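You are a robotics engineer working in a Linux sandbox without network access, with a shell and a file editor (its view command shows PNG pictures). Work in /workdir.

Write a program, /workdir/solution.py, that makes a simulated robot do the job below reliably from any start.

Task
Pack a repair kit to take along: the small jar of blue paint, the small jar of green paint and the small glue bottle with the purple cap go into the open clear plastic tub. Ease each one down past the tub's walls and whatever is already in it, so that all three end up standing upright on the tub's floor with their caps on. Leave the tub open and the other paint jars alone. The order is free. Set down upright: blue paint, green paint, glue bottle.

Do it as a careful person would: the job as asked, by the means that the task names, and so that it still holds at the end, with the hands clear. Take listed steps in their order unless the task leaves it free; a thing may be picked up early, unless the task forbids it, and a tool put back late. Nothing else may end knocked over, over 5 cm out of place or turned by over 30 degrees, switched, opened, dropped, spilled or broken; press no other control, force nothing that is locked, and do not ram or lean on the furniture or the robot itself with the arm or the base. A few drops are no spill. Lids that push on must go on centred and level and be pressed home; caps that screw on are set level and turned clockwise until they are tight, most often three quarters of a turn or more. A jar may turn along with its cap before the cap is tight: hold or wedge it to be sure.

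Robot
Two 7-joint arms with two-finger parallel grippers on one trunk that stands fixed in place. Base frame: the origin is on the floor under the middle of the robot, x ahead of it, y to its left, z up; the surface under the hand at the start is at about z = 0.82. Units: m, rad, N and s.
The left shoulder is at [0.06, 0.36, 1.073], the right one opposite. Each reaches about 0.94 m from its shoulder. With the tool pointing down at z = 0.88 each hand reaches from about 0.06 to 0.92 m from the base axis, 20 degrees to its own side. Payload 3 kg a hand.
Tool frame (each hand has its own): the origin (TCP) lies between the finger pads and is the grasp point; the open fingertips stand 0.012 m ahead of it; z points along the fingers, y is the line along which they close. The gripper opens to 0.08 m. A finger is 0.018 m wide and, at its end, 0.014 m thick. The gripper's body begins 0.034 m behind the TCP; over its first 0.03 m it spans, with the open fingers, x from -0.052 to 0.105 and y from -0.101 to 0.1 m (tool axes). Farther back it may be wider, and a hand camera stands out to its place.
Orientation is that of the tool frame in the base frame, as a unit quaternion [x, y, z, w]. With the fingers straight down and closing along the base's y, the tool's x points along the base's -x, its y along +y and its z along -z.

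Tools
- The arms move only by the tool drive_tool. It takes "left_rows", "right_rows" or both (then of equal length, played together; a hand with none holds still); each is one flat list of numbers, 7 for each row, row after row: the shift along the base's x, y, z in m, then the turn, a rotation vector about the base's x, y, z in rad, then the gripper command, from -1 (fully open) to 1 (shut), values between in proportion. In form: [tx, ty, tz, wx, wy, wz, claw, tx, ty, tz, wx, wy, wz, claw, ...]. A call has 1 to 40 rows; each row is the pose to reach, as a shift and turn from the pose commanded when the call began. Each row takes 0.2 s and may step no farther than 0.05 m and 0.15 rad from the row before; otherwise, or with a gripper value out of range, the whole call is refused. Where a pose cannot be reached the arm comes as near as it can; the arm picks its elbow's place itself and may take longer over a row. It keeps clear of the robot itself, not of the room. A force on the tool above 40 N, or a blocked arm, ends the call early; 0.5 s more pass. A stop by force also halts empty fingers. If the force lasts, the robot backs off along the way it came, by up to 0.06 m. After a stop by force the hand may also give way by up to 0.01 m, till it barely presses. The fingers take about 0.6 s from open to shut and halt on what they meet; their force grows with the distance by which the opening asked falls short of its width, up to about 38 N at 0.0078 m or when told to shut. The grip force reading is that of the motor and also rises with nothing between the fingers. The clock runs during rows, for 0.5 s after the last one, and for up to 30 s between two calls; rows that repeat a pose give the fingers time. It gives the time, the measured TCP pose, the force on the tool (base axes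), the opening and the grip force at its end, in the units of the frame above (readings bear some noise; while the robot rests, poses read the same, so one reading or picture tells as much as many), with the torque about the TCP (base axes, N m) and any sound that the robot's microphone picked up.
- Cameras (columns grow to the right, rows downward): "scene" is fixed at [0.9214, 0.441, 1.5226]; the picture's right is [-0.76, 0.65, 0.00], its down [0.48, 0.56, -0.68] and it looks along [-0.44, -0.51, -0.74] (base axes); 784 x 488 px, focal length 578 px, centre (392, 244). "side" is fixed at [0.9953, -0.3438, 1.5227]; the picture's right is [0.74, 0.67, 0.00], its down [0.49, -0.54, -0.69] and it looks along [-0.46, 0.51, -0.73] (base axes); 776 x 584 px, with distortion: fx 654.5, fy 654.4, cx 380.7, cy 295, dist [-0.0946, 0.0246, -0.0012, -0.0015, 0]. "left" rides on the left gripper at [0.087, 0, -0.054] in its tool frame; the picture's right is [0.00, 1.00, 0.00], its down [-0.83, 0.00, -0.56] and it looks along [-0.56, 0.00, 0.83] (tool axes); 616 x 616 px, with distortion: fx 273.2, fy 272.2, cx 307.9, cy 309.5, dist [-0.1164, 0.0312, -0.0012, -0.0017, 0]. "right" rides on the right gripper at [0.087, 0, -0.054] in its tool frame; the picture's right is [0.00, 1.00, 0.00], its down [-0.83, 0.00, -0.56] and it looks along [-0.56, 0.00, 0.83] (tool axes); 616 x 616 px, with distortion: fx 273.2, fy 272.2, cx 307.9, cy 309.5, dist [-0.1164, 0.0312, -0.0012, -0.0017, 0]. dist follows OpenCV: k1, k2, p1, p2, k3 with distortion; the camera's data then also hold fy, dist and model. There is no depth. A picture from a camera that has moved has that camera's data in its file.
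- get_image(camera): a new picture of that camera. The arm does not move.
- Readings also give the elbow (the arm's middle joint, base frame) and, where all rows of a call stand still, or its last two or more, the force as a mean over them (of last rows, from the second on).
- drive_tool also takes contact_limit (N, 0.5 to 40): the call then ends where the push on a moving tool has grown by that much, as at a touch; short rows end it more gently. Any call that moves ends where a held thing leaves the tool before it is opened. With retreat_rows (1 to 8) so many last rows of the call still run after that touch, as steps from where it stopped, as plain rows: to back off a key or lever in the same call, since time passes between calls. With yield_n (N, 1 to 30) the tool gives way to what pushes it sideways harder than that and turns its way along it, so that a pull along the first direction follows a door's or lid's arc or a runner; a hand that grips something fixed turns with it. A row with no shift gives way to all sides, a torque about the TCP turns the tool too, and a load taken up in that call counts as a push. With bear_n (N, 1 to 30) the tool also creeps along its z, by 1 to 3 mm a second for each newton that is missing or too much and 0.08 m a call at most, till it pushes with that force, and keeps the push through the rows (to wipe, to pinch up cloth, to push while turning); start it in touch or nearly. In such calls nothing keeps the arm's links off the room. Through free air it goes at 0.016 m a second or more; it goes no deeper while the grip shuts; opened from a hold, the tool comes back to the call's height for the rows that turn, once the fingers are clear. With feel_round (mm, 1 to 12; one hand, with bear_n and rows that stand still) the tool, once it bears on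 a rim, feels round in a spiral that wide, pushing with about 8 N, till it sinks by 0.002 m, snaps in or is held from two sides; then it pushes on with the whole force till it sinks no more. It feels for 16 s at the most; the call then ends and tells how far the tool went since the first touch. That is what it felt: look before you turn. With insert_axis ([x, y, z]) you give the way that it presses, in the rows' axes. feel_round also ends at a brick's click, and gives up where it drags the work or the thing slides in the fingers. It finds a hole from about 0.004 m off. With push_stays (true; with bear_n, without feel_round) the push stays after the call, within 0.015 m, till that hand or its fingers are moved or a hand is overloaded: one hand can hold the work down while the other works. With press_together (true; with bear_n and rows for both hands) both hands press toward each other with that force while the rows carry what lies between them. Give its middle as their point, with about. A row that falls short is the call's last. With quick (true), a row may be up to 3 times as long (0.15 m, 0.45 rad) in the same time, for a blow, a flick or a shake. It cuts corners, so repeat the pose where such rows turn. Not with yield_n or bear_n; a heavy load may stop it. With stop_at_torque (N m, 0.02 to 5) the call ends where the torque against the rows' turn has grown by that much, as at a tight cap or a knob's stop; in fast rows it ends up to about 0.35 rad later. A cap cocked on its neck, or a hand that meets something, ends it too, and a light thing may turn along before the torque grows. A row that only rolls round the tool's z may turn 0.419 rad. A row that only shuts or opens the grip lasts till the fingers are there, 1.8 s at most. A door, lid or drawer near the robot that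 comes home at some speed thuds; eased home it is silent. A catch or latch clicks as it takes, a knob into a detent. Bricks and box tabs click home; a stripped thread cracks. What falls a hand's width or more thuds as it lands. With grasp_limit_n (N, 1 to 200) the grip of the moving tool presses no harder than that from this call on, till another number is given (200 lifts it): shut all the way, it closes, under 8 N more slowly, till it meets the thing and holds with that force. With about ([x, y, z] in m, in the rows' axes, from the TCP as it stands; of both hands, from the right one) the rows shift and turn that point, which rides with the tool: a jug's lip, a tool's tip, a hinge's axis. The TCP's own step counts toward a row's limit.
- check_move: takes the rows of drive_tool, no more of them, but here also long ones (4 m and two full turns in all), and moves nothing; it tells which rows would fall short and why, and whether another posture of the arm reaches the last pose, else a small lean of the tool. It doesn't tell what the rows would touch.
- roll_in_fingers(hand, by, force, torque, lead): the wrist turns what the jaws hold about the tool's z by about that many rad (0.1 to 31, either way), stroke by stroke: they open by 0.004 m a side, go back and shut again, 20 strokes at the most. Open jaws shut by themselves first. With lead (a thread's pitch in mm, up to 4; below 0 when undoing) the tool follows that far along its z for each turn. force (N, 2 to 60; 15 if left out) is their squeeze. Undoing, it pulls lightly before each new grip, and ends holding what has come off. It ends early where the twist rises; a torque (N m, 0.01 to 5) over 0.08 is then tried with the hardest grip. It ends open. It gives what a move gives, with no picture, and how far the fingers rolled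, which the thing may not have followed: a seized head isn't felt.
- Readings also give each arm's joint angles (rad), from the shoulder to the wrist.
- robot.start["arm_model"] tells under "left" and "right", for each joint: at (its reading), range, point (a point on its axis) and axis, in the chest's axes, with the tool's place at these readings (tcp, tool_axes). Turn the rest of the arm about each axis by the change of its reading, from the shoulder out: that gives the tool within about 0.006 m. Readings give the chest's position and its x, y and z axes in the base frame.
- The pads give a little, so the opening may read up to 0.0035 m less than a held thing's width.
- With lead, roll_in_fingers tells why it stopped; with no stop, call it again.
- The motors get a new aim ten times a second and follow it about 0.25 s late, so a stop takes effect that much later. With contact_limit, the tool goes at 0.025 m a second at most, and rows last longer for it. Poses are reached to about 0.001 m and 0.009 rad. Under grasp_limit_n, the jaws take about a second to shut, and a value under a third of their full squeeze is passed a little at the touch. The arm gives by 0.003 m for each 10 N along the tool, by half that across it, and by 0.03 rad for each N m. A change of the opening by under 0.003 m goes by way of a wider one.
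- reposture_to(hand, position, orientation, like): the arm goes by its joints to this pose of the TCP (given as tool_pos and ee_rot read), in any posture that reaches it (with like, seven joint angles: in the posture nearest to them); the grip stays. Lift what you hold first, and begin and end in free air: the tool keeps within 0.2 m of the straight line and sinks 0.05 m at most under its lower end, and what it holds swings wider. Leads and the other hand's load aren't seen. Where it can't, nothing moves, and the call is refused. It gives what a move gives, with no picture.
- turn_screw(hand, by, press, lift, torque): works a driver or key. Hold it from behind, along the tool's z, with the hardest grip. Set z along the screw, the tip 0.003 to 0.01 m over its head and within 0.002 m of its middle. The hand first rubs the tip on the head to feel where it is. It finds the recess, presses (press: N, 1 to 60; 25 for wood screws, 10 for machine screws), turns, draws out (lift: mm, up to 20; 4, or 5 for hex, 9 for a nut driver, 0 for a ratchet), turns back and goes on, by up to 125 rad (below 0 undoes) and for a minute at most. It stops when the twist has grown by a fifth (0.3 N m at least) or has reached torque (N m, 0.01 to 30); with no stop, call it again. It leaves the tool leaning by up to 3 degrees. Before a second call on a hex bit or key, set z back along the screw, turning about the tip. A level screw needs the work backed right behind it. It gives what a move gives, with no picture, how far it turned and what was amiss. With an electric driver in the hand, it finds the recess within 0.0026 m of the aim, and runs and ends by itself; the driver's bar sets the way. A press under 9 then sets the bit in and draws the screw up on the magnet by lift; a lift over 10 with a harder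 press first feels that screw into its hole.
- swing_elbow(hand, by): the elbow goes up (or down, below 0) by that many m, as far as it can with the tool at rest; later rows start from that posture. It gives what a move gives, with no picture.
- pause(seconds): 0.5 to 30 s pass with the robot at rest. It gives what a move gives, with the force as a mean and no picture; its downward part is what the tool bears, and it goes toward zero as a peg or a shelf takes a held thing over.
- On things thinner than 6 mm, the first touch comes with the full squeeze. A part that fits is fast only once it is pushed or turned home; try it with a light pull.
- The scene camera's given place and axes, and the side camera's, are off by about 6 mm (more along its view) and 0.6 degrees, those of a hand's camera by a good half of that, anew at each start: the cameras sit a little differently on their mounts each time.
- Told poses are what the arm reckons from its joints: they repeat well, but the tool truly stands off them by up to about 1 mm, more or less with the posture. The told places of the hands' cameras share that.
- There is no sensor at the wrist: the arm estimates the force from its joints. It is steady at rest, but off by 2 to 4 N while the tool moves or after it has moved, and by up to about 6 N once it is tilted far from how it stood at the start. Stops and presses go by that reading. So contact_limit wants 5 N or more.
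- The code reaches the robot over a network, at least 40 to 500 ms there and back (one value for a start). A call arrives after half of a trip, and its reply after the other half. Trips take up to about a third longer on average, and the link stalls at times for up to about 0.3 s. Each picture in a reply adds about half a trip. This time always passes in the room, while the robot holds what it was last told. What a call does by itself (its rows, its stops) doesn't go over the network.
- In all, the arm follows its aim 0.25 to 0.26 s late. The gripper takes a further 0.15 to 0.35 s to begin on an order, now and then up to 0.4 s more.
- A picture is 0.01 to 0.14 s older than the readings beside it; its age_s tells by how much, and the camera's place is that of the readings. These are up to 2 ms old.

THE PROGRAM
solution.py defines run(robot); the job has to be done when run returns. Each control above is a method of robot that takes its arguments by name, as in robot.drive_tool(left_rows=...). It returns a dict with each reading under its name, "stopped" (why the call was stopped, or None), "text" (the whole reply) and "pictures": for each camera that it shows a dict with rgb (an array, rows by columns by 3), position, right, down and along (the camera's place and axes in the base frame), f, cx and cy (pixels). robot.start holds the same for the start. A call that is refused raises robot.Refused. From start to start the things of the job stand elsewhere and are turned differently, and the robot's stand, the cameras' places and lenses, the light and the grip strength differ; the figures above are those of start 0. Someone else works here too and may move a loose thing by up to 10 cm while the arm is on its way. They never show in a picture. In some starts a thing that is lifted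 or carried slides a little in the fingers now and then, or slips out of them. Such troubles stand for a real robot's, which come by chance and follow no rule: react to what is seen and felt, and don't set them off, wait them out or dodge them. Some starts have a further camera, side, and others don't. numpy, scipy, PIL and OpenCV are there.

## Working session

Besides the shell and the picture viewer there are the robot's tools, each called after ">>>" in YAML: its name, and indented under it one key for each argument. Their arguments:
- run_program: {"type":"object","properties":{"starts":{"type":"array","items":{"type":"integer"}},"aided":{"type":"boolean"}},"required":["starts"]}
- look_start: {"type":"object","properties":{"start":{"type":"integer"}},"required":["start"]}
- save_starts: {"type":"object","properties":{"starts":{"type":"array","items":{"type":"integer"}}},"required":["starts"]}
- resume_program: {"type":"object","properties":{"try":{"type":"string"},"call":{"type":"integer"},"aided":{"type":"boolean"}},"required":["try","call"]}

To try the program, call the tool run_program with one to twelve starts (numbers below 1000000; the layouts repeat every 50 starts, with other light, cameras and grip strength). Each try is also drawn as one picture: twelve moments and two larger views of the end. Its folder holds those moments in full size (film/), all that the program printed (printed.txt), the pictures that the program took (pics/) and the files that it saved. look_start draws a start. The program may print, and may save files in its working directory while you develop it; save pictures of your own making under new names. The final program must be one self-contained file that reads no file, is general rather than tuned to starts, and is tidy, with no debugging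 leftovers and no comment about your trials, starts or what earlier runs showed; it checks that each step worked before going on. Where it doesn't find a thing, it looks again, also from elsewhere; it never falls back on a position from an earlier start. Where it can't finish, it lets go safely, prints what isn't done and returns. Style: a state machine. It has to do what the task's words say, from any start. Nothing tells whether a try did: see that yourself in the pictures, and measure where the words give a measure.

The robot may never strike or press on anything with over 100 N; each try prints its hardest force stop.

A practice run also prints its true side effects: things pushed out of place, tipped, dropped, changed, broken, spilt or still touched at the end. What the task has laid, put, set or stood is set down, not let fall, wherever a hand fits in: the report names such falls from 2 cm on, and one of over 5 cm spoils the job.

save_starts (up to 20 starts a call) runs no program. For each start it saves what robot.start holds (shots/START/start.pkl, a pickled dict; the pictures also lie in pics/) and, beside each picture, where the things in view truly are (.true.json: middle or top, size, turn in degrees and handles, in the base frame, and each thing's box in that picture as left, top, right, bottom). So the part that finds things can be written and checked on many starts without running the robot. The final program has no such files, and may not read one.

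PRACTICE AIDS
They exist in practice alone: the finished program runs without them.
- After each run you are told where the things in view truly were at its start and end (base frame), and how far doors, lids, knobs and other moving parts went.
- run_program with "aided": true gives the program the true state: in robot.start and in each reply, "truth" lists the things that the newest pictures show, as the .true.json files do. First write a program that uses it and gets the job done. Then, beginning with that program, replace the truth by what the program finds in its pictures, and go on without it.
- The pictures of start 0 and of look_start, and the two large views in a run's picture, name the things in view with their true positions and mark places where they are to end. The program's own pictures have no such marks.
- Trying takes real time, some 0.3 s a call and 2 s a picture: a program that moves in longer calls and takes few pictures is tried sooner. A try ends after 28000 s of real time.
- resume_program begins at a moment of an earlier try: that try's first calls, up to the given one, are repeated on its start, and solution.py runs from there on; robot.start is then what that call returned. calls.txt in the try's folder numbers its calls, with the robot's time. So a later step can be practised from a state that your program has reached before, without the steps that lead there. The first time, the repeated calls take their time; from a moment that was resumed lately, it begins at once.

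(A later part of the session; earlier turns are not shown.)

```bash
cd /workdir && cat src/f_job.py
```

```text
# ---------------------------------------------------------------- the job

# Poses of the left hand (x, y, z, yaw and lean in degrees) for pictures of the bench; the right hand mirrors them.
CALIBRATION_POSES = ((0.62, 0.20, 1.08, 0, 0), (0.70, 0.20, 1.02, -60, 0), (0.74, 0.20, 0.98, 0, -15),
                     (0.70, 0.22, 1.03, 60, 0), (0.64, 0.20, 0.97, 10, 0))
SEARCH_POSES = (((0.70, 0.30, 1.06, 0, 0), (0.73, 0.17, 1.05, -35, 0)),
                ((0.66, 0.40, 1.12, 20, 0), (0.72, 0.16, 1.10, -70, 0), (0.60, 0.18, 1.04, 0, 0)),
                ((0.74, 0.36, 1.02, -20, 0), (0.78, 0.22, 1.03, 0, 10), (0.66, 0.16, 1.00, -50, 0)))
MOST_SEARCHES = 14
MOST_TRANSFERS = 16
CLEAR_RIM = 0.5


class State(Enum):
    CALIBRATE = auto()
    SEARCH = auto()
    INSPECT = auto()
    PLAN = auto()
    APPROACH = auto()
    GRASP = auto()
    CARRY = auto()
    AIM = auto()
    FOLLOW_TUB = auto()
    LOWER = auto()
    PUT_ASIDE = auto()
    RELEASE = auto()
    BACK_OFF = auto()
    FINISH = auto()
    END = auto()


class Packer:
    """The state machine: each state is a method that does one step, checks it and names the next state."""

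    def __init__(self, robot):
        self.body = Body(robot)
        self.scene = None
        self.transfer = None
        self.holding = False
        self.set_down = set()       # names of the things that a hand has set down in the tub
        self.failed = []            # grasps that came to nothing
        self.searches = self.misses = self.transfers = self.setbacks = 0

    def run(self):
        state = State.CALIBRATE
        while state is not State.END:
            state = self.step(state)

    def step(self, state):
        try:
            return getattr(self, state.name.lower())()
        except self.body.robot.Refused as refusal:
            print(f"The robot refused a call: {refusal}")
            if self.holding:
                return State.END if state is State.PUT_ASIDE else State.PUT_ASIDE
            return State.END if state is State.FINISH else State.FINISH

    # ---- knowing the scene

    def survey(self, poses):
        views = {hand: [] for hand in HANDS}
        self.body.asked_gap = {hand: OPEN for hand in HANDS}
        for x, y, z, yaw, lean in poses:
            spots = {hand: Pose(np.array([x, y * side, z]), np.radians(yaw * side), np.radians(lean))
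                     for hand, side in SIDE.items()}
            self.body.move_hands({hand: self.body.way_to(hand, spot) for hand, spot in spots.items()})
            for hand in HANDS:
                views[hand].append(self.body.look(hand))
        return views

    def take_stock(self, views):
        """Find everything anew; look again from elsewhere while something is missing."""
        tub = find_tub(views)
        if tub is not None:
            expected = self.scene.with_tub_at(tub).things if self.scene else ()
            fits = [refit(views, thing, tub, expected)[0] for thing in expected if thing.name in KIT]
            sure = [fit for fit in fits if fit]
            bench = BenchMap(views, tub, self.scene and self.scene.bench)
            self.scene = Scene(tub, (*sure, *find_things(views, tub, bench, sure)), bench)
            bench.account_for(self.scene.things)
            self.set_down &= {thing.name for thing in sure if self.stands_in_tub(thing)}
            if all(self.scene.named(name) for name in KIT):
                self.misses = 0
                return State.INSPECT
        self.misses += 1
        if self.misses <= len(SEARCH_POSES):
            return State.SEARCH
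        return State.FINISH if tub is None else State.INSPECT

    def confirm(self, view, around, needed=None):
        """Fit the things around a place to a new picture; False if one has gone, or another has come."""
        def shown(thing, pixels, radius):
            return pixels > 60 and view.faces(thing.middle) and np.linalg.norm((thing.middle - around)[:2]) < radius

        tub, things = self.scene.tub, []
        for thing in self.scene.things:
            fit, pixels = refit([view], thing, tub, self.scene.things)
            things.append(fit if thing is needed or shown(thing, pixels, 0.14) else thing)
        if None in things:
            return False
        for thing in find_things([view], tub, self.scene.bench, things):
            cap, _, pixels = evidence([view], thing, things)
            if cap > 0.65 and shown(thing, pixels, 0.08):
                return False
        self.scene = replace(self.scene, things=tuple(things))
        return True

    def tub_moved(self, view):
        """Whether the picture shows that the tub has left its place, or that it has come from there into view."""
        tub = self.scene.tub
        clearness, pixels = rim_evidence([view], settle_tub([view], tub, (1, 0.4)))
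        found = find_tub([view], [(middle - 0.13, middle + 0.13) for middle in tub.centre])
        if found is not None and found.offset_from(tub) > 0.015:
            if rim_evidence([view], found)[0] > max(clearness + 0.1, CLEAR_RIM):
                return True
        return pixels > 250 and clearness < 0.2

    def stands_in_tub(self, thing):
        return thing.upright and self.scene.tub.holds(thing)

    def look_down(self, hand, target, distance, turn=0.0):
        here = self.body.pose(hand)
        _, pose = viewpoint(self.body.reach[hand], target, distance, here.yaw + turn, here.lean)
        self.body.move(hand, *self.body.way_to(hand, pose), speed=0.15)
        return self.look(hand)

    def look(self, hand):
        view = self.body.look(hand)
        return view.without([self.held_thing()], self.transfer.slack) if self.holding else view

    # ---- the thing in the hand

    @property
    def hand(self):
        return self.transfer.grasp.hand

    def held_thing(self):
        pose, grasp = self.body.pose(self.hand), self.transfer.grasp
        axis = direction(grasp.tilt + grasp.pose.lean - pose.lean, pose.yaw)
        return Thing(self.transfer.thing.name, pose.position + pose.axes @ grasp.foot, axis)

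    def still_held(self):
        self.holding = self.body.gap(self.hand) > 2 * self.transfer.thing.shape.cap_radius - 0.006
        return self.holding

    def carry_height(self, transfer, start):
        """The TCP's height at which the thing clears everything on its way, even if it slides in the fingers."""
        grasp, place = transfer.grasp, transfer.place
        hang = max(grasp.pose.position[2] - transfer.thing.foot[2], place.position[2] - transfer.goal.foot[2], 0.02)
        if grasp.tilt:
            hang = max(hang + 0.015, 0.04)
        return self.scene.top_along(start.position, place.position) + hang + transfer.slack + 0.01

    def hover(self, transfer):
        thing, pose = transfer.thing, transfer.grasp.pose
        top = thing.at(thing.shape.height)[2] + (0.0 if thing.upright else thing.shape.radius)
        return pose.at_height(max(top + 0.035, pose.position[2] + 0.04))

    def ready_for(self, transfer):
        """Take the other hand out of the way; True if the arm can do the transfer from here, or else from its rest."""
        hand, pick, place = transfer.grasp.hand, transfer.grasp.pose, transfer.place
        z = self.carry_height(transfer, pick)
        for resting_hands in ([other for other in HANDS if other != hand], HANDS):
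            self.body.park(*resting_hands)
            if self.body.can_follow(hand, [*self.body.way_to(hand, pick), pick.at_height(z), place.at_height(z), place]):
                return True
        return False

    def retarget(self, goals):
        """Choose among the goals a new one for the thing in the hand; False if none can be reached."""
        thing, grasp = self.transfer.thing, self.transfer.grasp
        options = [option for goal in goals for option in transfers(self.body.reach, self.scene, thing, [grasp], goal)]
        for option in sorted(options, key=lambda option: option.cost)[:6]:
            z = self.carry_height(option, self.body.pose(self.hand))
            if self.body.can_follow(self.hand, [option.place.at_height(z), option.place]):
                self.transfer = option
                return True
        return False

    # ---- states

    def calibrate(self):
        views = self.survey(CALIBRATION_POSES)
        for hand in HANDS:
            self.body.mount[hand] = calibrate_mount(views[hand])[0]
        return self.take_stock(views["left"] + views["right"])

    def search(self):
        self.searches += 1
        if self.searches > MOST_SEARCHES:
            return State.FINISH
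        views = self.survey(SEARCH_POSES[self.misses % len(SEARCH_POSES)])
        self.transfer = None
        return self.take_stock(views["left"] + views["right"])

    def inspect(self):
        """Look down into the tub: where exactly it stands, and whether all in it stands where it should."""
        target = self.scene.tub.to_base([0.0, 0.0], RIM_Z)
        costs = {hand: viewpoint(self.body.reach[hand], target, 0.19, self.body.pose(hand).yaw, 0.0)[0] for hand in HANDS}
        hand = self.hand if self.transfer and np.isfinite(costs[self.hand]) else min(costs, key=costs.get)
        self.body.park(*(other for other in HANDS if other != hand))
        self.body.asked_gap[hand] = OPEN
        view = self.look_down(hand, target, 0.19)
        tub = settle_tub([view], self.scene.tub)
        if rim_evidence([view], tub)[0] < CLEAR_RIM or tub.offset_from(self.scene.tub) > 0.01:
            return State.SEARCH
        self.scene = replace(self.scene, tub=tub)
        return State.PLAN if self.confirm(view, target) else State.SEARCH

    def plan(self):
        todo = [self.scene.named(name) for name in KIT if self.scene.named(name) and name not in self.set_down]
        todo.sort(key=lambda thing: not self.scene.tub.holds(thing))
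        self.transfers += 1
        if self.transfers <= MOST_TRANSFERS:
            for transfer in next_transfers(self.body.reach, self.scene, todo):
                if not any(transfer.grasp.resembles(grasp) for grasp in self.failed) and self.ready_for(transfer):
                    self.transfer, self.setbacks = transfer, 0
                    return State.APPROACH
        return State.FINISH

    def approach(self):
        """Come over the thing and make sure that it, and all around it, is still there."""
        transfer, thing = self.transfer, self.transfer.thing
        if not self.body.move(self.hand, *self.body.way_to(self.hand, self.hover(transfer)), gap=transfer.grasp.opening):
            return State.BACK_OFF
        view = self.look(self.hand)
        if not self.confirm(view, thing.middle, thing):
            return State.BACK_OFF
        seen, grasp = self.scene.named(thing.name), transfer.grasp
        turn = 0.0 if thing.upright else wrapped(seen.heading - thing.heading)
        pose = replace(grasp.pose, yaw=grasp.pose.yaw + turn)
        grasp = replace(grasp, pose=replace(pose, position=seen.foot - pose.axes @ grasp.foot))
        self.transfer = replace(transfer, thing=seen, grasp=grasp)
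        return State.GRASP

    def grasp(self):
        grasp = self.transfer.grasp
        if not self.body.move(self.hand, self.hover(self.transfer), grasp.pose, speed=0.05, contact_limit=8):
            return State.BACK_OFF
        gap = self.body.grip(self.hand, *np.arange(grasp.opening - 0.005, grasp.width - 0.008, -0.005), SHUT)
        if not -0.004 < gap - grasp.width < 0.003:
            self.body.grip(self.hand, grasp.opening)
            return State.BACK_OFF
        self.holding = True
        self.scene = self.scene.without(self.transfer.thing)
        self.set_down.discard(self.transfer.thing.name)
        return State.CARRY

    def carry(self):
        here, place = self.body.pose(self.hand), self.transfer.place
        z = self.carry_height(self.transfer, here)
        for pose, speed in ((here.at_height(max(z, here.position[2])), 0.08), (place.at_height(z), 0.15)):
            arrived = self.body.move(self.hand, pose, speed=speed)
            if not self.still_held():
                return State.BACK_OFF
            if not arrived:
                return State.PUT_ASIDE
        return State.AIM

    def aim(self):
        """A last look from over the goal, for things that have been moved meanwhile."""
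        view = self.look(self.hand)
        if self.scene.tub.holds(self.transfer.goal) and self.tub_moved(view):
            return State.FOLLOW_TUB
        return State.LOWER

    def follow_tub(self):
        """Find the tub and what is in it again, with the thing in the hand."""
        self.setbacks += 1
        if self.setbacks > 3:
            return State.PUT_ASIDE
        old = self.scene.tub
        views = [self.look_down(self.hand, old.to_base([0.0, 0.0], RIM_Z), 0.28, turn) for turn in (0.5, -0.5)]
        tub = find_tub(views)
        if tub is not None:
            views.append(self.look_down(self.hand, tub.to_base([0.0, 0.0], RIM_Z), 0.19))
            tub = settle_tub(views[-1:], tub)
        if not self.still_held():
            return State.BACK_OFF
        if tub is None:
            return State.PUT_ASIDE
        self.scene = self.scene.with_tub_at(tub)
        goals = [Thing(self.transfer.thing.name, tub.to_base(slot, FLOOR_Z), UP) for slot in SLOTS]
        return State.CARRY if self.confirm(views[-1], goals[1].foot) and self.retarget(goals) else State.PUT_ASIDE

    def lower(self):
        """Ease the thing down until it stands: at the planned height, or higher if it has slid in the fingers."""
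        hand, place, above = self.hand, self.transfer.place, self.body.pose(self.hand)
        free = self.body.move(hand, place.moved((self.transfer.slack + 0.004) * UP), speed=0.05, contact_limit=8)
        for _ in range(5 if free else 0):
            before = self.body.pose(hand).position[2]
            self.body.move(hand, place.moved(-0.003 * UP), speed=0.012, contact_limit=6)
            z = self.body.pose(hand).position[2]
            if self.still_held() and (z < place.position[2] + 0.002 or before - z < 0.0015):
                return State.RELEASE
            if not self.holding:
                break
        if not self.still_held():
            return State.BACK_OFF
        self.body.move(hand, above, speed=0.06)
        return State.FOLLOW_TUB if self.scene.tub.holds(self.transfer.goal) else State.PUT_ASIDE

    def put_aside(self):
        """Set the thing in the hand down on a free part of the bench."""
        self.setbacks += 1
        thing, here = self.transfer.thing, self.body.pose(self.hand)
        spots = free_spots(self.scene, here.position, 12)
        goals = [thing] * (self.setbacks < 5) + [Thing(thing.name, spot, UP) for spot in spots]
        if self.setbacks < 7 and self.retarget(goals):
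            return State.CARRY
        self.body.move(self.hand, here.at_height(BENCH_Z + 0.02), speed=0.02, contact_limit=6)
        return State.RELEASE

    def release(self):
        hand, goal = self.hand, self.transfer.goal
        packed = self.scene.tub.holds(goal)
        self.body.grip(hand, self.transfer.release_gap)
        self.holding = False
        self.body.move(hand, self.body.pose(hand).moved(0.04 * UP), speed=0.06)
        self.scene = self.scene.plus(goal)
        if packed:
            self.set_down.add(goal.name)
            return State.INSPECT
        self.body.asked_gap[hand] = OPEN
        return State.PLAN if self.confirm(self.look_down(hand, goal.middle, 0.2), goal.middle, goal) else State.SEARCH

    def back_off(self):
        """Take the empty hand straight up, and let whatever it has lost come to rest."""
        self.holding = False
        self.failed.append(self.transfer.grasp)
        here = self.body.pose(self.hand)
        self.body.move(self.hand, here.at_height(max(here.position[2], TRAVEL_Z)), speed=0.08)
        return State.SEARCH

    def finish(self):
        self.body.park(*HANDS)
        things = self.scene.things if self.scene else ()
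        undone = [name for name in KIT if not any(thing.name == name and self.stands_in_tub(thing) for thing in things)]
        print("Not done: not standing in the tub: " + ", ".join(undone) if undone else "All three stand in the tub.")
        return State.END


def run(robot):
    Packer(robot).run()
```

```bash
cd /workdir && ls runs | tail -15 && for k in 25 27 2; do echo "== $k"; grep -vE 'force on the tool changed|CALIBRATE > INSPECT|APPROACH > GRASP|GRASP > CARRY|CARRY > AIM|AIM > LOWER|LOWER > RELEASE|RELEASE > INSPECT' runs/014_start$k/log.txt | cut -c1-220; done
```

```text
013_start18
013_start19
013_start20
013_start21
013_start22
013_start23
013_start24
014_start16
014_start2
014_start25
014_start26
014_start27
014_start28
014_start29
014_start7
== 25
29.2 INSPECT > PLAN #11 cpu0.2 tub[ 0.711 -0.039]31 oth[0.66  0.299] gre[ 0.7   -0.181] blu[0.7   0.199] glu[ 0.661 -0.281]
34.9 PLAN > APPROACH #11 cpu1.4 blue paint left c1.0 h0.048 open0.052 pick[341.   0.] place[331.   0.] goal[ 0.711 -0.039  0.824] tilt0
62.2 INSPECT > PLAN #14 cpu0.1 tub[ 0.71  -0.039]31 oth[0.66 0.3 ] gre[ 0.7   -0.181] glu[ 0.661 -0.281] blu[ 0.711 -0.039]
67.0 PLAN > APPROACH #14 cpu0.3 green paint right c0.9 h0.048 open0.052 pick[381.   0.] place[31.  0.] goal[ 0.747 -0.017  0.824] tilt0
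77.8    stop stopped in row 8 (right hand): the held thing left the tool; the comma [0.7001, -0.1802, 0.9568] [1.3, 1.1, -0.6] 0.0
80.7 CARRY > BACK_OFF #15 cpu0.0 
82.2 BACK_OFF > SEARCH #15 cpu0.0 
87.4 SEARCH > INSPECT #19 cpu1.2 tub[ 0.71  -0.039]30 glu[ 0.661 -0.281] blu[ 0.71  -0.039] oth[0.66  0.299] gre[ 0.678 -0.137]t90h80
94.3 INSPECT > PLAN #20 cpu0.2 tub[ 0.712 -0.04 ]30 glu[ 0.661 -0.281] blu[ 0.711 -0.038] oth[0.66  0.299] gre[ 0.679 -0.136]t90h81
94.3 PLAN > APPROACH #20 cpu0.5 green paint right c13.6 h0.022 open0.054 pick[81.  0.] place[120.   0.] goal[0.653 0.027 0.837] tilt90
121.3    !slid green paint [-3. -0. 12.] was [-5. -0.  8.] tilt 90 gap 0.0392 tcp [0.6424, 0.0459, 0.8489] t 122.8
127.3 RELEASE > PLAN #23 cpu0.2 
127.3 PLAN > APPROACH #23 cpu2.0 green paint right c7.8 h0.048 open0.052 pick[119. -45.] place[370.  45.] goal[0.64 0.05 0.82] tilt0
160.0 RELEASE > PLAN #26 cpu0.2 
160.0 PLAN > APPROACH #26 cpu0.4 green paint right c0.9 h0.048 open0.052 pick[40.  0.] place[30.  0.] goal[ 0.748 -0.019  0.824] tilt0
171.3    !sabotage green paint 5 7
171.3    !slid green paint [  0.  -0. 107.] was [ 1. -0. 27.] tilt 0 gap 0.0 tcp [0.7489, -0.0185, 0.9557] t 175.0
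171.3    !landed [ 0.042 -0.003] 0.849 tilt 0 yaw rel 123.0
177.6 CARRY > BACK_OFF #27 cpu0.0 
179.1 BACK_OFF > SEARCH #27 cpu0.0 
184.5 SEARCH > INSPECT #31 cpu1.4 tub[ 0.71 -0.04]30 glu[ 0.661 -0.281] blu[ 0.711 -0.039] oth[0.66  0.299] gre[ 0.749 -0.021]
191.9 INSPECT > PLAN #32 cpu0.2 tub[ 0.711 -0.039]30 glu[ 0.661 -0.281] blu[ 0.711 -0.039] oth[0.66  0.299] gre[ 0.75 -0.02]
191.9 PLAN > APPROACH #32 cpu0.3 green paint right c6.5 h0.048 open0.038 pick[30.  0.] place[30.  0.] goal[ 0.748 -0.018  0.824] tilt0
216.7 INSPECT > PLAN #35 cpu0.2 tub[ 0.712 -0.039]30 glu[ 0.661 -0.281] blu[ 0.712 -0.037] oth[0.66  0.299] gre[ 0.748 -0.019]
216.7 PLAN > APPROACH #35 cpu0.1 glue bottle right c0.0 h0.066 open0.040 pick[370.   0.] place[30.  0.] goal[ 0.675 -0.06   0.824] tilt0
226.9    stop stopped in row 9 (right hand): the held thing left the tool; the comma [0.6612, -0.2798, 0.9892] [0.6, -0.1, 0.0] 0.0
229.4 CARRY > BACK_OFF #36 cpu0.0 
230.7 BACK_OFF > SEARCH #36 cpu0.0 
236.0 SEARCH > INSPECT #40 cpu1.1 tub[ 0.71  -0.039]30 blu[ 0.711 -0.039] gre[ 0.747 -0.02 ] oth[0.66  0.299] glu[ 0.617 -0.222]t90h127
243.2 INSPECT > PLAN #41 cpu0.2 tub[ 0.712 -0.04 ]30 blu[ 0.711 -0.039] gre[ 0.748 -0.02 ] oth[0.66  0.299] glu[ 0.617 -0.222]t90h127
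243.2 PLAN > APPROACH #41 cpu1.1 glue bottle right c12.5 h0.066 open0.040 pick[307.  27.] place[ 50. -63.] goal[ 0.64 -0.33  0.82] tilt0
277.4 RELEASE > PLAN #44 cpu0.1 
277.4 PLAN > APPROACH #44 cpu0.1 glue bottle right c0.0 h0.066 open0.040 pick[360.   0.] place[30.  0.] goal[ 0.675 -0.061  0.824] tilt0
289.7    !sabotage glue bottle 9 12
289.7    !moved blue paint [0.711, -0.037, 0.849] -> [0.716, -0.036, 0.849] yaw -102.0 tilt 0
289.7    !slid glue bottle [-14.  11. 132.] was [ 1.  0. 27.] tilt 54 gap 0.0 tcp [0.6754, -0.0607, 0.9907] t 295.2
289.7    !landed [-0.028  0.009] 0.859 tilt 54 yaw rel 16.0
297.8 CARRY > BACK_OFF #45 cpu0.0 
299.1 BACK_OFF > SEARCH #45 cpu0.0 
304.3 SEARCH > INSPECT #49 cpu1.5 tub[ 0.711 -0.039]30 blu[ 0.716 -0.036] gre[ 0.747 -0.02 ] oth[0.66  0.299] glu[ 0.683 -0.042]t57h65
311.6 INSPECT > PLAN #50 cpu0.2 tub[ 0.712 -0.039]30 blu[ 0.716 -0.036] gre[ 0.748 -0.019] oth[0.66  0.299] glu[ 0.684 -0.043]t59h63
311.6 PLAN > FINISH #50 cpu0.0 
315.9 FINISH > END #50 cpu0.0 
315.9 END {'blue paint': ([0.716, -0.036, 0.849], 0), 'green paint': ([0.747, -0.019, 0.849], 0), 'glue bottle': ([0.682, -0.044, 0.859], 54), 'other paint': ([0.66, 0.3, 0.845], 0), 'tub': ([0.711, -0.038, 0.85], 0)}
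== 27
33.4 INSPECT > PLAN #11 cpu0.2 tub[0.763 0.011]21 oth[0.71  0.349] gre[ 0.75  -0.132] blu[0.75  0.249] glu[ 0.711 -0.231]
33.4 PLAN > APPROACH #11 cpu1.1 blue paint left c2.5 h0.048 open0.052 pick[351.  10.] place[331.  10.] goal[0.763 0.011 0.824] tilt0
48.2    !sabotage blue paint 6 10
48.2    !slid blue paint [ 95.  80. 104.] was [ 4.  0. 27.] tilt 90 gap 0.0 tcp [0.7634, 0.0117, 0.9557] t 52.2
48.2    !landed [0.015 0.109] 0.837 tilt 90 yaw rel -179.0
55.0 CARRY > BACK_OFF #12 cpu0.0 
56.5 BACK_OFF > SEARCH #12 cpu0.0 
62.2 SEARCH > INSPECT #16 cpu1.0 tub[0.76  0.013]23 gre[ 0.749 -0.133] glu[ 0.71  -0.231] oth[0.71  0.348] blu[0.737 0.12 ]t90h116
69.7 INSPECT > PLAN #17 cpu0.2 tub[0.763 0.012]21 gre[ 0.749 -0.133] glu[ 0.71  -0.231] oth[0.71  0.348] blu[0.737 0.12 ]t90h116
69.7 PLAN > APPROACH #17 cpu1.7 blue paint left c8.3 h0.048 open0.052 pick[296.  33.] place[ 41. -57.] goal[0.67 0.13 0.82] tilt0
102.6 RELEASE > PLAN #20 cpu0.1 
102.6 PLAN > APPROACH #20 cpu1.2 blue paint left c2.5 h0.048 open0.052 pick[341.  10.] place[331.  10.] goal[0.763 0.012 0.824] tilt0
116.0    !sabotage blue paint 3 7
116.0    !slid blue paint [48. 17. 42.] was [ 5.  0. 25.] tilt 0 gap 0.0 tcp [0.7627, 0.012, 0.9558] t 119.3
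116.0    !landed [-0.012  0.042] 0.906 tilt 0 yaw rel -32.0
122.1 CARRY > BACK_OFF #21 cpu0.0 
123.7 BACK_OFF > SEARCH #21 cpu0.0 
129.4 SEARCH > SEARCH #25 cpu0.9 tub[0.761 0.013]23 gre[ 0.75  -0.133] glu[ 0.711 -0.231] oth[0.71  0.349]
142.4 SEARCH > SEARCH #31 cpu1.7 tub[0.762 0.012]23 gre[ 0.749 -0.132] glu[ 0.71  -0.232] oth[0.709 0.349]
153.3 SEARCH > SEARCH #37 cpu1.2 tub[0.759 0.012]25 gre[ 0.75  -0.133] glu[ 0.711 -0.231] oth[0.71  0.349]
160.8 SEARCH > INSPECT #41 cpu0.9 tub[0.762 0.013]23 gre[ 0.75  -0.133] glu[ 0.711 -0.231] oth[0.71  0.349]
168.1 INSPECT > PLAN #42 cpu0.3 tub[0.764 0.012]21 gre[ 0.75  -0.133] glu[ 0.711 -0.231] oth[0.71  0.349]
173.5 PLAN > APPROACH #42 cpu0.6 green paint right c0.7 h0.048 open0.052 pick[21. 10.] place[71. 10.] goal[0.764 0.012 0.824] tilt0
189.9    !moved blue paint [0.736, 0.046, 0.906] -> [0.711, 0.109, 0.837] yaw 16.0 tilt 90
189.9    !moved tub [0.763, 0.012, 0.85] -> [0.764, 0.01, 0.85] yaw 22.0 tilt 0
194.8 LOWER > FOLLOW_TUB #44 cpu0.0 gap 0.0307 dz 81.1 in hand [ 5. -0. 26.]
202.4 FOLLOW_TUB > CARRY #47 cpu0.7 tub[0.765 0.008]22 glu[ 0.711 -0.231] oth[0.71  0.349]
220.4 INSPECT > PLAN #49 cpu0.2 tub[0.765 0.008]22 glu[ 0.711 -0.231] oth[0.71  0.349] gre[0.765 0.006]
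220.4 PLAN > APPROACH #49 cpu0.1 glue bottle right c0.0 h0.066 open0.040 pick[372.   0.] place[32.  0.] goal[ 0.726 -0.008  0.824] tilt0
251.7 INSPECT > PLAN #52 cpu0.2 tub[0.765 0.008]22 oth[0.71  0.349] gre[0.764 0.006] glu[ 0.726 -0.008]
251.7 PLAN > FINISH #52 cpu0.0 
256.4 FINISH > END #52 cpu0.0 
256.4 END {'blue paint': ([0.711, 0.108, 0.837], 90), 'green paint': ([0.765, 0.007, 0.849], 0), 'glue bottle': ([0.726, -0.009, 0.866], 0), 'tub': ([0.764, 0.01, 0.85], 0), 'other paint': ([0.71, 0.35, 0.845], 0)}
== 2
28.9 INSPECT > PLAN #11 cpu0.2 tub[0.7   0.111]63 oth[0.659 0.351] gre[ 0.699 -0.129] blu[0.7   0.251] glu[ 0.659 -0.229]
28.9 PLAN > APPROACH #11 cpu1.3 blue paint left c2.0 h0.048 open0.052 pick[333.   0.] place[343.   0.] goal[0.7   0.111 0.824] tilt0
41.9    !slid blue paint [ -3. -36. 114.] was [ 1.  0. 27.] tilt 90 gap 0.0 tcp [0.6998, 0.1107, 0.9553] t 44.4
41.9    stop stopped in row 7 (left hand): the held thing left the tool; the comman [0.6998, 0.1107, 0.9553] [0.4, 0.3, 0.2] 0.0
44.4 CARRY > BACK_OFF #12 cpu0.0 
45.9 BACK_OFF > SEARCH #12 cpu0.0 
51.1 SEARCH > INSPECT #16 cpu1.1 tub[0.698 0.111]63 gre[ 0.699 -0.13 ] glu[ 0.659 -0.229] oth[0.659 0.35 ] blu[0.69  0.075]t90h-111
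57.6 INSPECT > PLAN #17 cpu0.1 tub[0.698 0.111]63 gre[ 0.699 -0.13 ] glu[ 0.659 -0.229] oth[0.659 0.35 ] blu[0.689 0.075]t90h-111
57.6 PLAN > APPROACH #17 cpu0.5 green paint left c17.4 h0.048 open0.052 pick[313.  10.] place[63. 10.] goal[0.718 0.148 0.824] tilt0
69.8    !sabotage green paint 10 17
69.8    !moved blue paint [0.691, 0.076, 0.841] -> [0.704, 0.08, 0.841] yaw 153.0 tilt 90
69.8    !slid green paint [ 84.  16. 102.] was [ 4.  1. 26.] tilt 90 gap 0.0 tcp [0.7169, 0.1475, 0.956] t 75.0
69.8    !landed [-0.023  0.017] 0.841 tilt 90 yaw rel 91.0
77.7 CARRY > BACK_OFF #18 cpu0.0 
79.1 BACK_OFF > SEARCH #18 cpu0.0 
84.5 SEARCH > SEARCH #22 cpu1.2 tub[0.698 0.111]63 glu[ 0.659 -0.229] oth[0.659 0.35 ]
96.5 SEARCH > SEARCH #28 cpu1.6 tub[0.697 0.111]62 glu[ 0.659 -0.229] oth[0.659 0.351] blu[0.703 0.079]t90h-118
106.2 SEARCH > SEARCH #34 cpu1.4 tub[0.698 0.112]62 glu[ 0.659 -0.229] blu[0.704 0.078]t90h-121 oth[0.659 0.351]
113.2 SEARCH > INSPECT #38 cpu1.1 tub[0.697 0.111]63 glu[ 0.659 -0.229] blu[0.703 0.079]t90h-119 oth[0.659 0.351]
119.6 INSPECT > SEARCH #39 cpu0.2 tub[0.698 0.111]63 glu[ 0.659 -0.229] blu[0.703 0.079]t90h-119 oth[0.659 0.351]
130.7 SEARCH > INSPECT #45 cpu1.4 tub[0.697 0.111]62 glu[ 0.659 -0.229] blu[0.703 0.079]t90h-120 oth[0.659 0.351]
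137.6 INSPECT > PLAN #46 cpu0.2 tub[0.698 0.111]62 glu[ 0.659 -0.229] blu[0.702 0.079]t90h-118 oth[0.659 0.351]
141.8 PLAN > APPROACH #46 cpu0.3 glue bottle right c16.9 h0.066 open0.040 pick[372.  18.] place[402.  18.] goal[0.718 0.148 0.824] tilt0
171.8 INSPECT > SEARCH #49 cpu0.2 tub[0.698 0.11 ]62 blu[0.702 0.079]t90h-118 oth[0.659 0.351] glu[0.718 0.148]
181.1 SEARCH > INSPECT #55 cpu1.7 tub[0.698 0.112]63 blu[0.704 0.078]t90h-121 glu[0.718 0.148] oth[0.659 0.351]
188.0 INSPECT > SEARCH #56 cpu0.3 tub[0.698 0.111]62 blu[0.704 0.078]t90h-121 glu[0.718 0.148] oth[0.659 0.351]
193.7 SEARCH > INSPECT #60 cpu1.3 tub[0.698 0.111]63 blu[0.704 0.079]t90h-119 glu[0.718 0.149] oth[0.659 0.351]
200.4 INSPECT > SEARCH #61 cpu0.3 tub[0.698 0.111]62 blu[0.704 0.079]t90h-119 glu[0.718 0.149] oth[0.659 0.351]
211.5 SEARCH > INSPECT #67 cpu1.6 tub[0.698 0.111]62 blu[0.703 0.079]t90h-120 glu[0.718 0.149] oth[0.659 0.351]
218.6 INSPECT > PLAN #68 cpu0.2 tub[0.699 0.111]62 blu[0.703 0.079]t90h-119 glu[0.719 0.15 ] oth[0.659 0.351]
218.6 PLAN > FINISH #68 cpu0.0 
222.6 FINISH > END #68 cpu0.0 
222.6 END {'blue paint': ([0.704, 0.08, 0.841], 90), 'green paint': ([0.673, 0.097, 0.841], 90), 'glue bottle': ([0.718, 0.149, 0.866], 0), 'other paint': ([0.66, 0.35, 0.845], 0), 'tub': ([0.699, 0.11, 0.85], 0)}
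```

```bash
cd /workdir && for k in 29 7; do echo "== $k"; grep -vE 'force on the tool changed|CALIBRATE > INSPECT|APPROACH > GRASP|GRASP > CARRY|CARRY > AIM|AIM > LOWER|LOWER > RELEASE|RELEASE > INSPECT' runs/014_start$k/log.txt | cut -c1-220; done
```

```text
== 29
27.8 INSPECT > PLAN #11 cpu0.2 tub[ 0.796 -0.007]46 oth[0.759 0.35 ] gre[ 0.8   -0.131] blu[0.799 0.25 ] glu[ 0.76  -0.231]
32.8 PLAN > APPROACH #11 cpu0.7 blue paint left c5.1 h0.048 open0.052 pick[356.  18.] place[336.  18.] goal[ 0.796 -0.007  0.824] tilt0
44.9    !sabotage blue paint 10 11
44.9    !slid blue paint [ 33.   1. 101.] was [ 6. -0. 26.] tilt 0 gap 0.0 tcp [0.7958, -0.0059, 0.9552] t 49.5
44.9    !landed [-0.001  0.001] 0.849 tilt 0 yaw rel -156.0
52.1 CARRY > BACK_OFF #12 cpu0.0 
53.5 BACK_OFF > SEARCH #12 cpu0.0 
58.6 SEARCH > INSPECT #16 cpu1.3 tub[ 0.796 -0.006]46 gre[ 0.798 -0.132] glu[ 0.759 -0.231] oth[0.759 0.35 ] blu[ 0.795 -0.006]
65.6 INSPECT > PLAN #17 cpu0.2 tub[ 0.797 -0.003]46 gre[ 0.799 -0.128] glu[ 0.759 -0.231] oth[0.759 0.35 ] blu[ 0.795 -0.004]
65.6 PLAN > APPROACH #17 cpu1.0 blue paint left c5.2 h0.048 open0.052 pick[336.  18.] place[336.  18.] goal[ 0.797 -0.003  0.824] tilt0
90.7 INSPECT > PLAN #20 cpu0.1 tub[ 0.797 -0.004]46 gre[ 0.799 -0.129] glu[ 0.759 -0.231] oth[0.759 0.35 ] blu[ 0.797 -0.004]
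95.2 PLAN > APPROACH #20 cpu0.2 green paint right c4.2 h0.048 open0.052 pick[316.  10.] place[46. 10.] goal[ 0.768 -0.034  0.824] tilt0
104.9    stop stopped in row 8 (right hand): the held thing left the tool; the comma [0.7999, -0.1303, 0.9461] [-0.9, 0.6, -0.3] 0.0
106.9 CARRY > BACK_OFF #21 cpu0.0 
108.5 BACK_OFF > SEARCH #21 cpu0.0 
113.4 SEARCH > INSPECT #25 cpu0.9 tub[ 0.796 -0.006]46 glu[ 0.759 -0.231] blu[ 0.797 -0.006] oth[0.759 0.35 ] gre[ 0.798 -0.133]
120.0 INSPECT > PLAN #26 cpu0.2 tub[ 0.796 -0.003]46 glu[ 0.759 -0.231] blu[ 0.797 -0.004] oth[0.759 0.35 ] gre[ 0.798 -0.13 ]
124.5 PLAN > APPROACH #26 cpu0.3 green paint right c4.2 h0.048 open0.052 pick[46. 10.] place[46. 10.] goal[ 0.767 -0.033  0.824] tilt0
137.3    !sabotage green paint 3 6
137.3    !slid green paint [ 28.   3. 103.] was [ 5.  0. 26.] tilt 0 gap 0.0 tcp [0.7659, -0.0331, 0.9556] t 141.0
137.3    !moved tub [0.798, -0.006, 0.85] -> [0.797, -0.007, 0.85] yaw 46.0 tilt 0
137.3    !landed [-0.05   0.007] 0.849 tilt 0 yaw rel -139.0
143.6 CARRY > BACK_OFF #27 cpu0.0 
144.9 BACK_OFF > SEARCH #27 cpu0.0 
150.0 SEARCH > INSPECT #31 cpu1.1 tub[ 0.795 -0.007]46 glu[ 0.76  -0.231] blu[ 0.797 -0.006] oth[0.759 0.35 ] gre[ 0.756 -0.04 ]
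156.9 INSPECT > PLAN #32 cpu0.2 tub[ 0.796 -0.004]45 glu[ 0.76  -0.231] blu[ 0.797 -0.004] oth[0.759 0.35 ] gre[ 0.757 -0.037]
161.6 PLAN > APPROACH #32 cpu0.4 glue bottle right c18.8 h0.066 open0.040 pick[375.  25.] place[385.  25.] goal[0.826 0.026 0.824] tilt0
189.1 INSPECT > PLAN #35 cpu0.2 tub[ 0.796 -0.008]46 blu[ 0.797 -0.004] oth[0.759 0.35 ] gre[ 0.757 -0.039] glu[0.825 0.026]
189.1 PLAN > APPROACH #35 cpu0.1 green paint right c6.8 h0.048 open0.038 pick[316.   0.] place[46.  0.] goal[ 0.767 -0.038  0.824] tilt0
196.0 GRASP > BACK_OFF #36 cpu0.0 gap 0.0386 dz 17.5 in hand None
198.2 BACK_OFF > SEARCH #36 cpu0.0 
203.1 SEARCH > INSPECT #40 cpu1.0 tub[ 0.795 -0.007]46 blu[ 0.797 -0.007] gre[ 0.756 -0.039] glu[0.823 0.026] oth[0.758 0.35 ]
209.7 INSPECT > PLAN #41 cpu0.2 tub[ 0.796 -0.004]45 blu[ 0.797 -0.004] gre[ 0.757 -0.037] glu[0.824 0.027] oth[0.758 0.35 ]
209.7 PLAN > FINISH #41 cpu0.1 
214.1 FINISH > END #41 cpu0.0 
214.1 END {'blue paint': ([0.798, -0.005, 0.849], 0), 'green paint': ([0.757, -0.038, 0.849], 0), 'glue bottle': ([0.824, 0.026, 0.866], 0), 'other paint': ([0.76, 0.35, 0.845], 0), 'tub': ([0.797, -0.007, 0.85], 0)}
== 7
29.5 INSPECT > PLAN #11 cpu0.2 tub[0.713 0.028]25 oth[0.759 0.349] gre[ 0.799 -0.131] blu[0.799 0.249] glu[ 0.76  -0.231]
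29.5 PLAN > APPROACH #11 cpu1.2 blue paint left c1.5 h0.048 open0.052 pick[355.   0.] place[25.  0.] goal[0.751 0.046 0.824] tilt0
42.6    !sabotage blue paint 6 9
42.6    !slid blue paint [ -3.   5. 107.] was [ 1.  0. 27.] tilt 0 gap 0.0 tcp [0.7515, 0.0459, 0.9563] t 46.9
42.6    !landed [0.045 0.006] 0.849 tilt 0 yaw rel -86.0
49.6 CARRY > BACK_OFF #12 cpu0.0 
51.1 BACK_OFF > SEARCH #12 cpu0.0 
56.8 SEARCH > INSPECT #16 cpu1.2 tub[0.711 0.029]27 gre[ 0.799 -0.132] glu[ 0.76  -0.231] oth[0.759 0.349] blu[0.752 0.051]
64.2 INSPECT > PLAN #17 cpu0.1 tub[0.714 0.029]25 gre[ 0.799 -0.132] glu[ 0.76  -0.231] oth[0.759 0.349] blu[0.752 0.051]
64.2 PLAN > APPROACH #17 cpu1.0 blue paint left c3.6 h0.048 open0.052 pick[295.   0.] place[25.  0.] goal[0.752 0.046 0.824] tilt0
71.6 GRASP > BACK_OFF #18 cpu0.0 gap 0.0518 dz 16.7 in hand None
73.9 BACK_OFF > SEARCH #18 cpu0.0 
79.6 SEARCH > INSPECT #22 cpu0.9 tub[0.712 0.029]27 gre[ 0.799 -0.132] glu[ 0.76  -0.231] blu[0.752 0.051] oth[0.76  0.349]
86.7 INSPECT > PLAN #23 cpu0.2 tub[0.714 0.029]26 gre[ 0.799 -0.132] glu[ 0.76  -0.231] blu[0.752 0.051] oth[0.76  0.349]
86.7 PLAN > APPROACH #23 cpu1.2 blue paint left c3.9 h0.048 open0.052 pick[296.  10.] place[336.  10.] goal[0.714 0.029 0.824] tilt0
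94.0 GRASP > BACK_OFF #24 cpu0.0 gap 0.0518 dz 18.1 in hand None
96.3 BACK_OFF > SEARCH #24 cpu0.0 
102.0 SEARCH > INSPECT #28 cpu0.9 tub[0.712 0.029]28 gre[ 0.799 -0.132] glu[ 0.76  -0.231] blu[0.752 0.052] oth[0.759 0.349]
109.1 INSPECT > PLAN #29 cpu0.1 tub[0.714 0.029]25 gre[ 0.799 -0.132] glu[ 0.76  -0.231] blu[0.752 0.051] oth[0.759 0.349]
109.1 PLAN > APPROACH #29 cpu1.1 blue paint left c5.0 h0.048 open0.052 pick[295.  18.] place[325.  18.] goal[0.714 0.029 0.824] tilt0
116.5 GRASP > BACK_OFF #30 cpu0.0 gap 0.0518 dz 18.9 in hand None
118.8 BACK_OFF > SEARCH #30 cpu0.0 
124.7 SEARCH > INSPECT #34 cpu0.9 tub[0.712 0.029]27 gre[ 0.799 -0.132] glu[ 0.76  -0.231] blu[0.753 0.052] oth[0.759 0.349]
131.8 INSPECT > PLAN #35 cpu0.2 tub[0.715 0.029]25 gre[ 0.799 -0.132] glu[ 0.76  -0.231] blu[0.753 0.051] oth[0.759 0.349]
139.9 PLAN > APPROACH #35 cpu3.7 green paint right c3.8 h0.048 open0.052 pick[375.   0.] place[65.  0.] goal[0.715 0.029 0.824] tilt0
152.7    !sabotage green paint 7 9
152.7    !slid green paint [ -1.  -0. 106.] was [-1. -0. 26.] tilt 0 gap 0.0 tcp [0.7148, 0.0296, 0.9553] t 156.8
152.7    !landed [0.001 0.002] 0.849 tilt 0 yaw rel -64.0
159.5 CARRY > BACK_OFF #36 cpu0.0 
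161.0 BACK_OFF > SEARCH #36 cpu0.0 
166.7 SEARCH > INSPECT #40 cpu1.2 tub[0.712 0.029]27 glu[ 0.76  -0.231] blu[0.753 0.052] oth[0.76  0.349] gre[0.715 0.03 ]
174.1 INSPECT > PLAN #41 cpu0.2 tub[0.714 0.029]25 glu[ 0.76  -0.231] blu[0.752 0.052] oth[0.76  0.349] gre[0.715 0.03 ]
179.5 PLAN > APPROACH #41 cpu1.0 green paint right c17.8 h0.048 open0.052 pick[75.  0.] place[65.  0.] goal[0.714 0.029 0.824] tilt0
207.5 INSPECT > PLAN #44 cpu0.2 tub[0.716 0.027]25 glu[ 0.76  -0.231] blu[0.753 0.051] oth[0.76  0.349] gre[0.714 0.029]
212.4 PLAN > APPROACH #44 cpu0.3 blue paint left c4.6 h0.048 open0.052 pick[25.  0.] place[25.  0.] goal[0.754 0.045 0.824] tilt0
220.2 GRASP > BACK_OFF #45 cpu0.0 gap 0.0518 dz 16.7 in hand None
222.5 BACK_OFF > SEARCH #45 cpu0.0 
228.0 SEARCH > INSPECT #49 cpu1.1 tub[0.712 0.029]27 glu[ 0.76  -0.231] blu[0.752 0.052] gre[0.716 0.03 ] oth[0.759 0.349]
235.3 INSPECT > PLAN #50 cpu0.2 tub[0.715 0.029]25 glu[ 0.76  -0.231] blu[0.753 0.052] gre[0.716 0.03 ] oth[0.759 0.349]
240.1 PLAN > APPROACH #50 cpu0.4 glue bottle right c15.7 h0.066 open0.040 pick[365.   0.] place[35.  0.] goal[0.677 0.011 0.824] tilt0
269.9 INSPECT > PLAN #53 cpu0.2 tub[0.715 0.028]25 blu[0.753 0.052] gre[0.716 0.03 ] oth[0.759 0.349] glu[0.677 0.011]
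269.9 PLAN > FINISH #53 cpu0.1 
274.6 FINISH > END #53 cpu0.0 
274.6 END {'blue paint': ([0.753, 0.052, 0.849], 0), 'green paint': ([0.716, 0.031, 0.849], 0), 'glue bottle': ([0.676, 0.011, 0.866], 0), 'other paint': ([0.76, 0.35, 0.845], 0), 'tub': ([0.715, 0.028, 0.85], 0)}
```

```bash
cd /workdir
cat lib.py data.py t_plan2.py; sed -n 1,40p t_cand.py; cat t_view.py
```

```text
import glob
from dev import *
for f in sorted(glob.glob('/workdir/src/[a-d]_*.py')): exec(compile(open(f).read(),f,'exec'))
from lib import *
N={'slate blue paint pot':'blue paint','moss green paint pot':'green paint','super glue bottle':'glue bottle','yellow ochre paint pot':'other paint'}
RUNS=sorted(glob.glob('/workdir/runs/00[67]_start*'))
def load(run):
    S=pickle.load(open(run+'/shots.pkl','rb'))
    f=run+'/mounts.pkl'
    if not os.path.exists(f):
        M={h:calibrate_mount([View(s[1],None,hand_mask(s[1]['rgb'].shape,.08)) for s in S if s[0]==h and s[3]=='cal']) for h in HANDS}
        pickle.dump(M,open(f,'wb'))
    M=pickle.load(open(f,'rb'))
    out=[];W={}
    for s in S:
        for t in s[4]:
            if t['name'] in N: W[N[t['name']]]=t
            if t['name']=='storage tub': W['tub']=t
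        if s[0] not in HANDS: continue
        v=View(s[1],M[s[0]][0],hand_mask(s[1]['rgb'].shape,s[2][s[0]+'_finger_gap']))
        v.hand,v.tag,v.reading,v.truth,v.raw=s[0],s[3],s[2],dict(W),s[4]
        out.append(v)
    return out,M
def true_thing(v,k):
    t=v.truth[k]; return Thing(k,np.array(t['centre'][:2]+[t['foot_top_z'][0]]),UP)
def true_tub(v):
    t=v.truth['tub']; return Tub(np.array(t['centre'][:2]),np.radians(t['yaw']))
def overlay(v,things,tub=None,centre=None,half=40,size=400,tone=None):
    c=v.project(centre).astype(int); k=size/(2*half)
    src=v.rgb[:,:,::-1] if tone is None else np.dstack([v.tones[tone]*(110 if tone=='black' else 255)]*3)
    A=np.array([[k,0,-k*(c[0]-half)],[0,k,-k*(c[1]-half)]],float)
    im=cv2.warpAffine(np.ascontiguousarray(src),A,(size,size),flags=cv2.INTER_CUBIC).clip(0,255)
    if tone is None: im=255*(im/255)**.7
    im=im.astype(np.uint8)
    O=[silhouettes(v.origin,t.foot[None],t.axis[None],*p)[0] for t in things for p in t.shape.parts]
    if tub: O+=[rim_outline(o,np.array([[*tub.centre,tub.yaw]]))[0] for o in(RIM_OUTER,RIM_INNER)]
    for o in O:
        for p in (v.project(o)-(c-half))*k:
            if abs(p).max()<5000: cv2.circle(im,(int(round(p[0])),int(round(p[1]))),1,(0,0,255),-1)
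    return im
from t_plan import *
def get_scene(run):
    c,y,th,b=pickle.load(open(run+'/scene.pkl','rb'));B=BenchMap.__new__(BenchMap);B.__dict__=b
    st=pickle.load(open('shots/%s/start.pkl'%run.split('start')[1],'rb'))
    return Scene(Tub(c,y),tuple(Thing(*t) for t in th),B),{h:Reach(h,st) for h in HANDS}
if __name__=='__main__':
  rng=np.random.default_rng(int(sys.argv[1])); mode=sys.argv[2]
  for trial in range(int(sys.argv[3])):
    run=RUNS[trial%len(RUNS)]; sc,reaches=get_scene(run)
    k=KIT[rng.integers(3)]; old=sc.named(k); rest=sc.without(old)
    while True:
        p=old.foot+np.r_[rng.uniform(-.1,.1,2),0]
        if np.linalg.norm(p-old.foot)>.1: continue
        if mode=='lying':
            ax=direction(np.pi/2,rng.uniform(0,2*np.pi)); th=Thing(k,p+old.shape.radius*UP-old.shape.height/2*ax,ax)
        else: th=Thing(k,p,UP)
        pts=np.array([th.at(h) for h in np.linspace(0.005,th.shape.height-.005,4)]);pts[:,2]=.83
        if rest.room_at(pts).min()>th.shape.radius+.002 and not sc.tub.holds(th) and p[0]>old.foot[0]-.085: break
    sc=rest.plus(th); s=f'{run[-7:]} {k[:5]} {th.middle.round(2)} {np.degrees(th.heading):.0f}: '; t0=time.time()
    for step in range(4):
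        t=next(next_transfers(reaches,sc,[sc.named(k)]),None)
        if t is None: s+='NONE';break
        s+=f"[{t.grasp.hand[0]} c{t.cost:.0f} h{t.grasp.height} {np.degrees(t.grasp.pose.lean):.0f}>{np.degrees(t.place.lean):.0f} t{np.degrees(t.goal.tilt):.0f} d{np.linalg.norm(t.goal.middle-t.thing.middle):.2f}]"
        sc=sc.without(t.thing).plus(t.goal)
        if sc.tub.holds(t.goal): break
    print(s,round(time.time()-t0,1))
from t_tone import *
def groups(V):
    g=[]
    for n,v in enumerate(V+[None]):
        if v is not None and v.tag in('SEARCH','CALIBRATE') and len(g)<(10 if v.tag=='CALIBRATE' else 6): g.append(v); continue
        if len(g)>=4: yield n,g
        g=[]
def work(run):
    V,M=load(run); R=[]; B=None
    for n,g in groups(V):
        tub=find_tub(g); tr=g[-1].truth; B=BenchMap(g,tub,B)
        known=[true_thing(g[-1],k) for k in KIT if not tr[k].get('tilt') and tub.outside(np.array(tr[k]['centre']),RIM_INNER)<0]
        for t in find_things(g,tub,B,known):
            ks=[k for k in SHAPES if SHAPES[k] is t.shape and np.linalg.norm(t.middle[:2]-tr[k]['centre'][:2])<.012]
            R.append(('true' if ks else 'false','up' if t.upright else 'ly',t.name[:3],ks[0][:3] if ks else '',run[-11:],n,t.middle[:2].round(2),evidence(g,t,known).round(2),sum(v.faces(t.middle) for v in g),paint_colours(g,t).round(2)))
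    return R
if __name__=='__main__':
    with Pool(2) as p: R=sum(p.map(work,sorted(glob.glob('/workdir/runs/01[013]*'))),[])
    a=np.array([[*r[7],r[8]] for r in R if r[:2]==('true','up')]); print('true up',len(a),a.min(0),np.percentile(a,5,axis=0))
    for r in sorted(R,key=lambda r:r[:2]):
        if r[:2]!=('true','up') or r[2]!=r[3]: print(*r)
    print('lying found',sum(r[:2]==('true','ly') for r in R))
from dev import *
import sys
out=sys.argv[1]; ims=[]
for spec in sys.argv[2:]:
    run,idx=spec.split(':')
    S=pickle.load(open(f'runs/{run}/shots.pkl','rb'))
    for i in idx.split(','):
        sel=[S[int(i)]] if i.isdigit() else [s for s in S if s[3].startswith(i)][:1]
        for s in sel:
            im=np.ascontiguousarray(s[1]['rgb'][:,:,::-1]); im=cv2.resize(im,(616,616)) if im.shape[0]!=616 else im.copy()
            cv2.putText(im,f'{run} {s[0]} {s[3]}',(5,600),0,.6,(0,255,255),2); ims.append(im[:, :])
cv2.imwrite(out,grid(ims,3))
```

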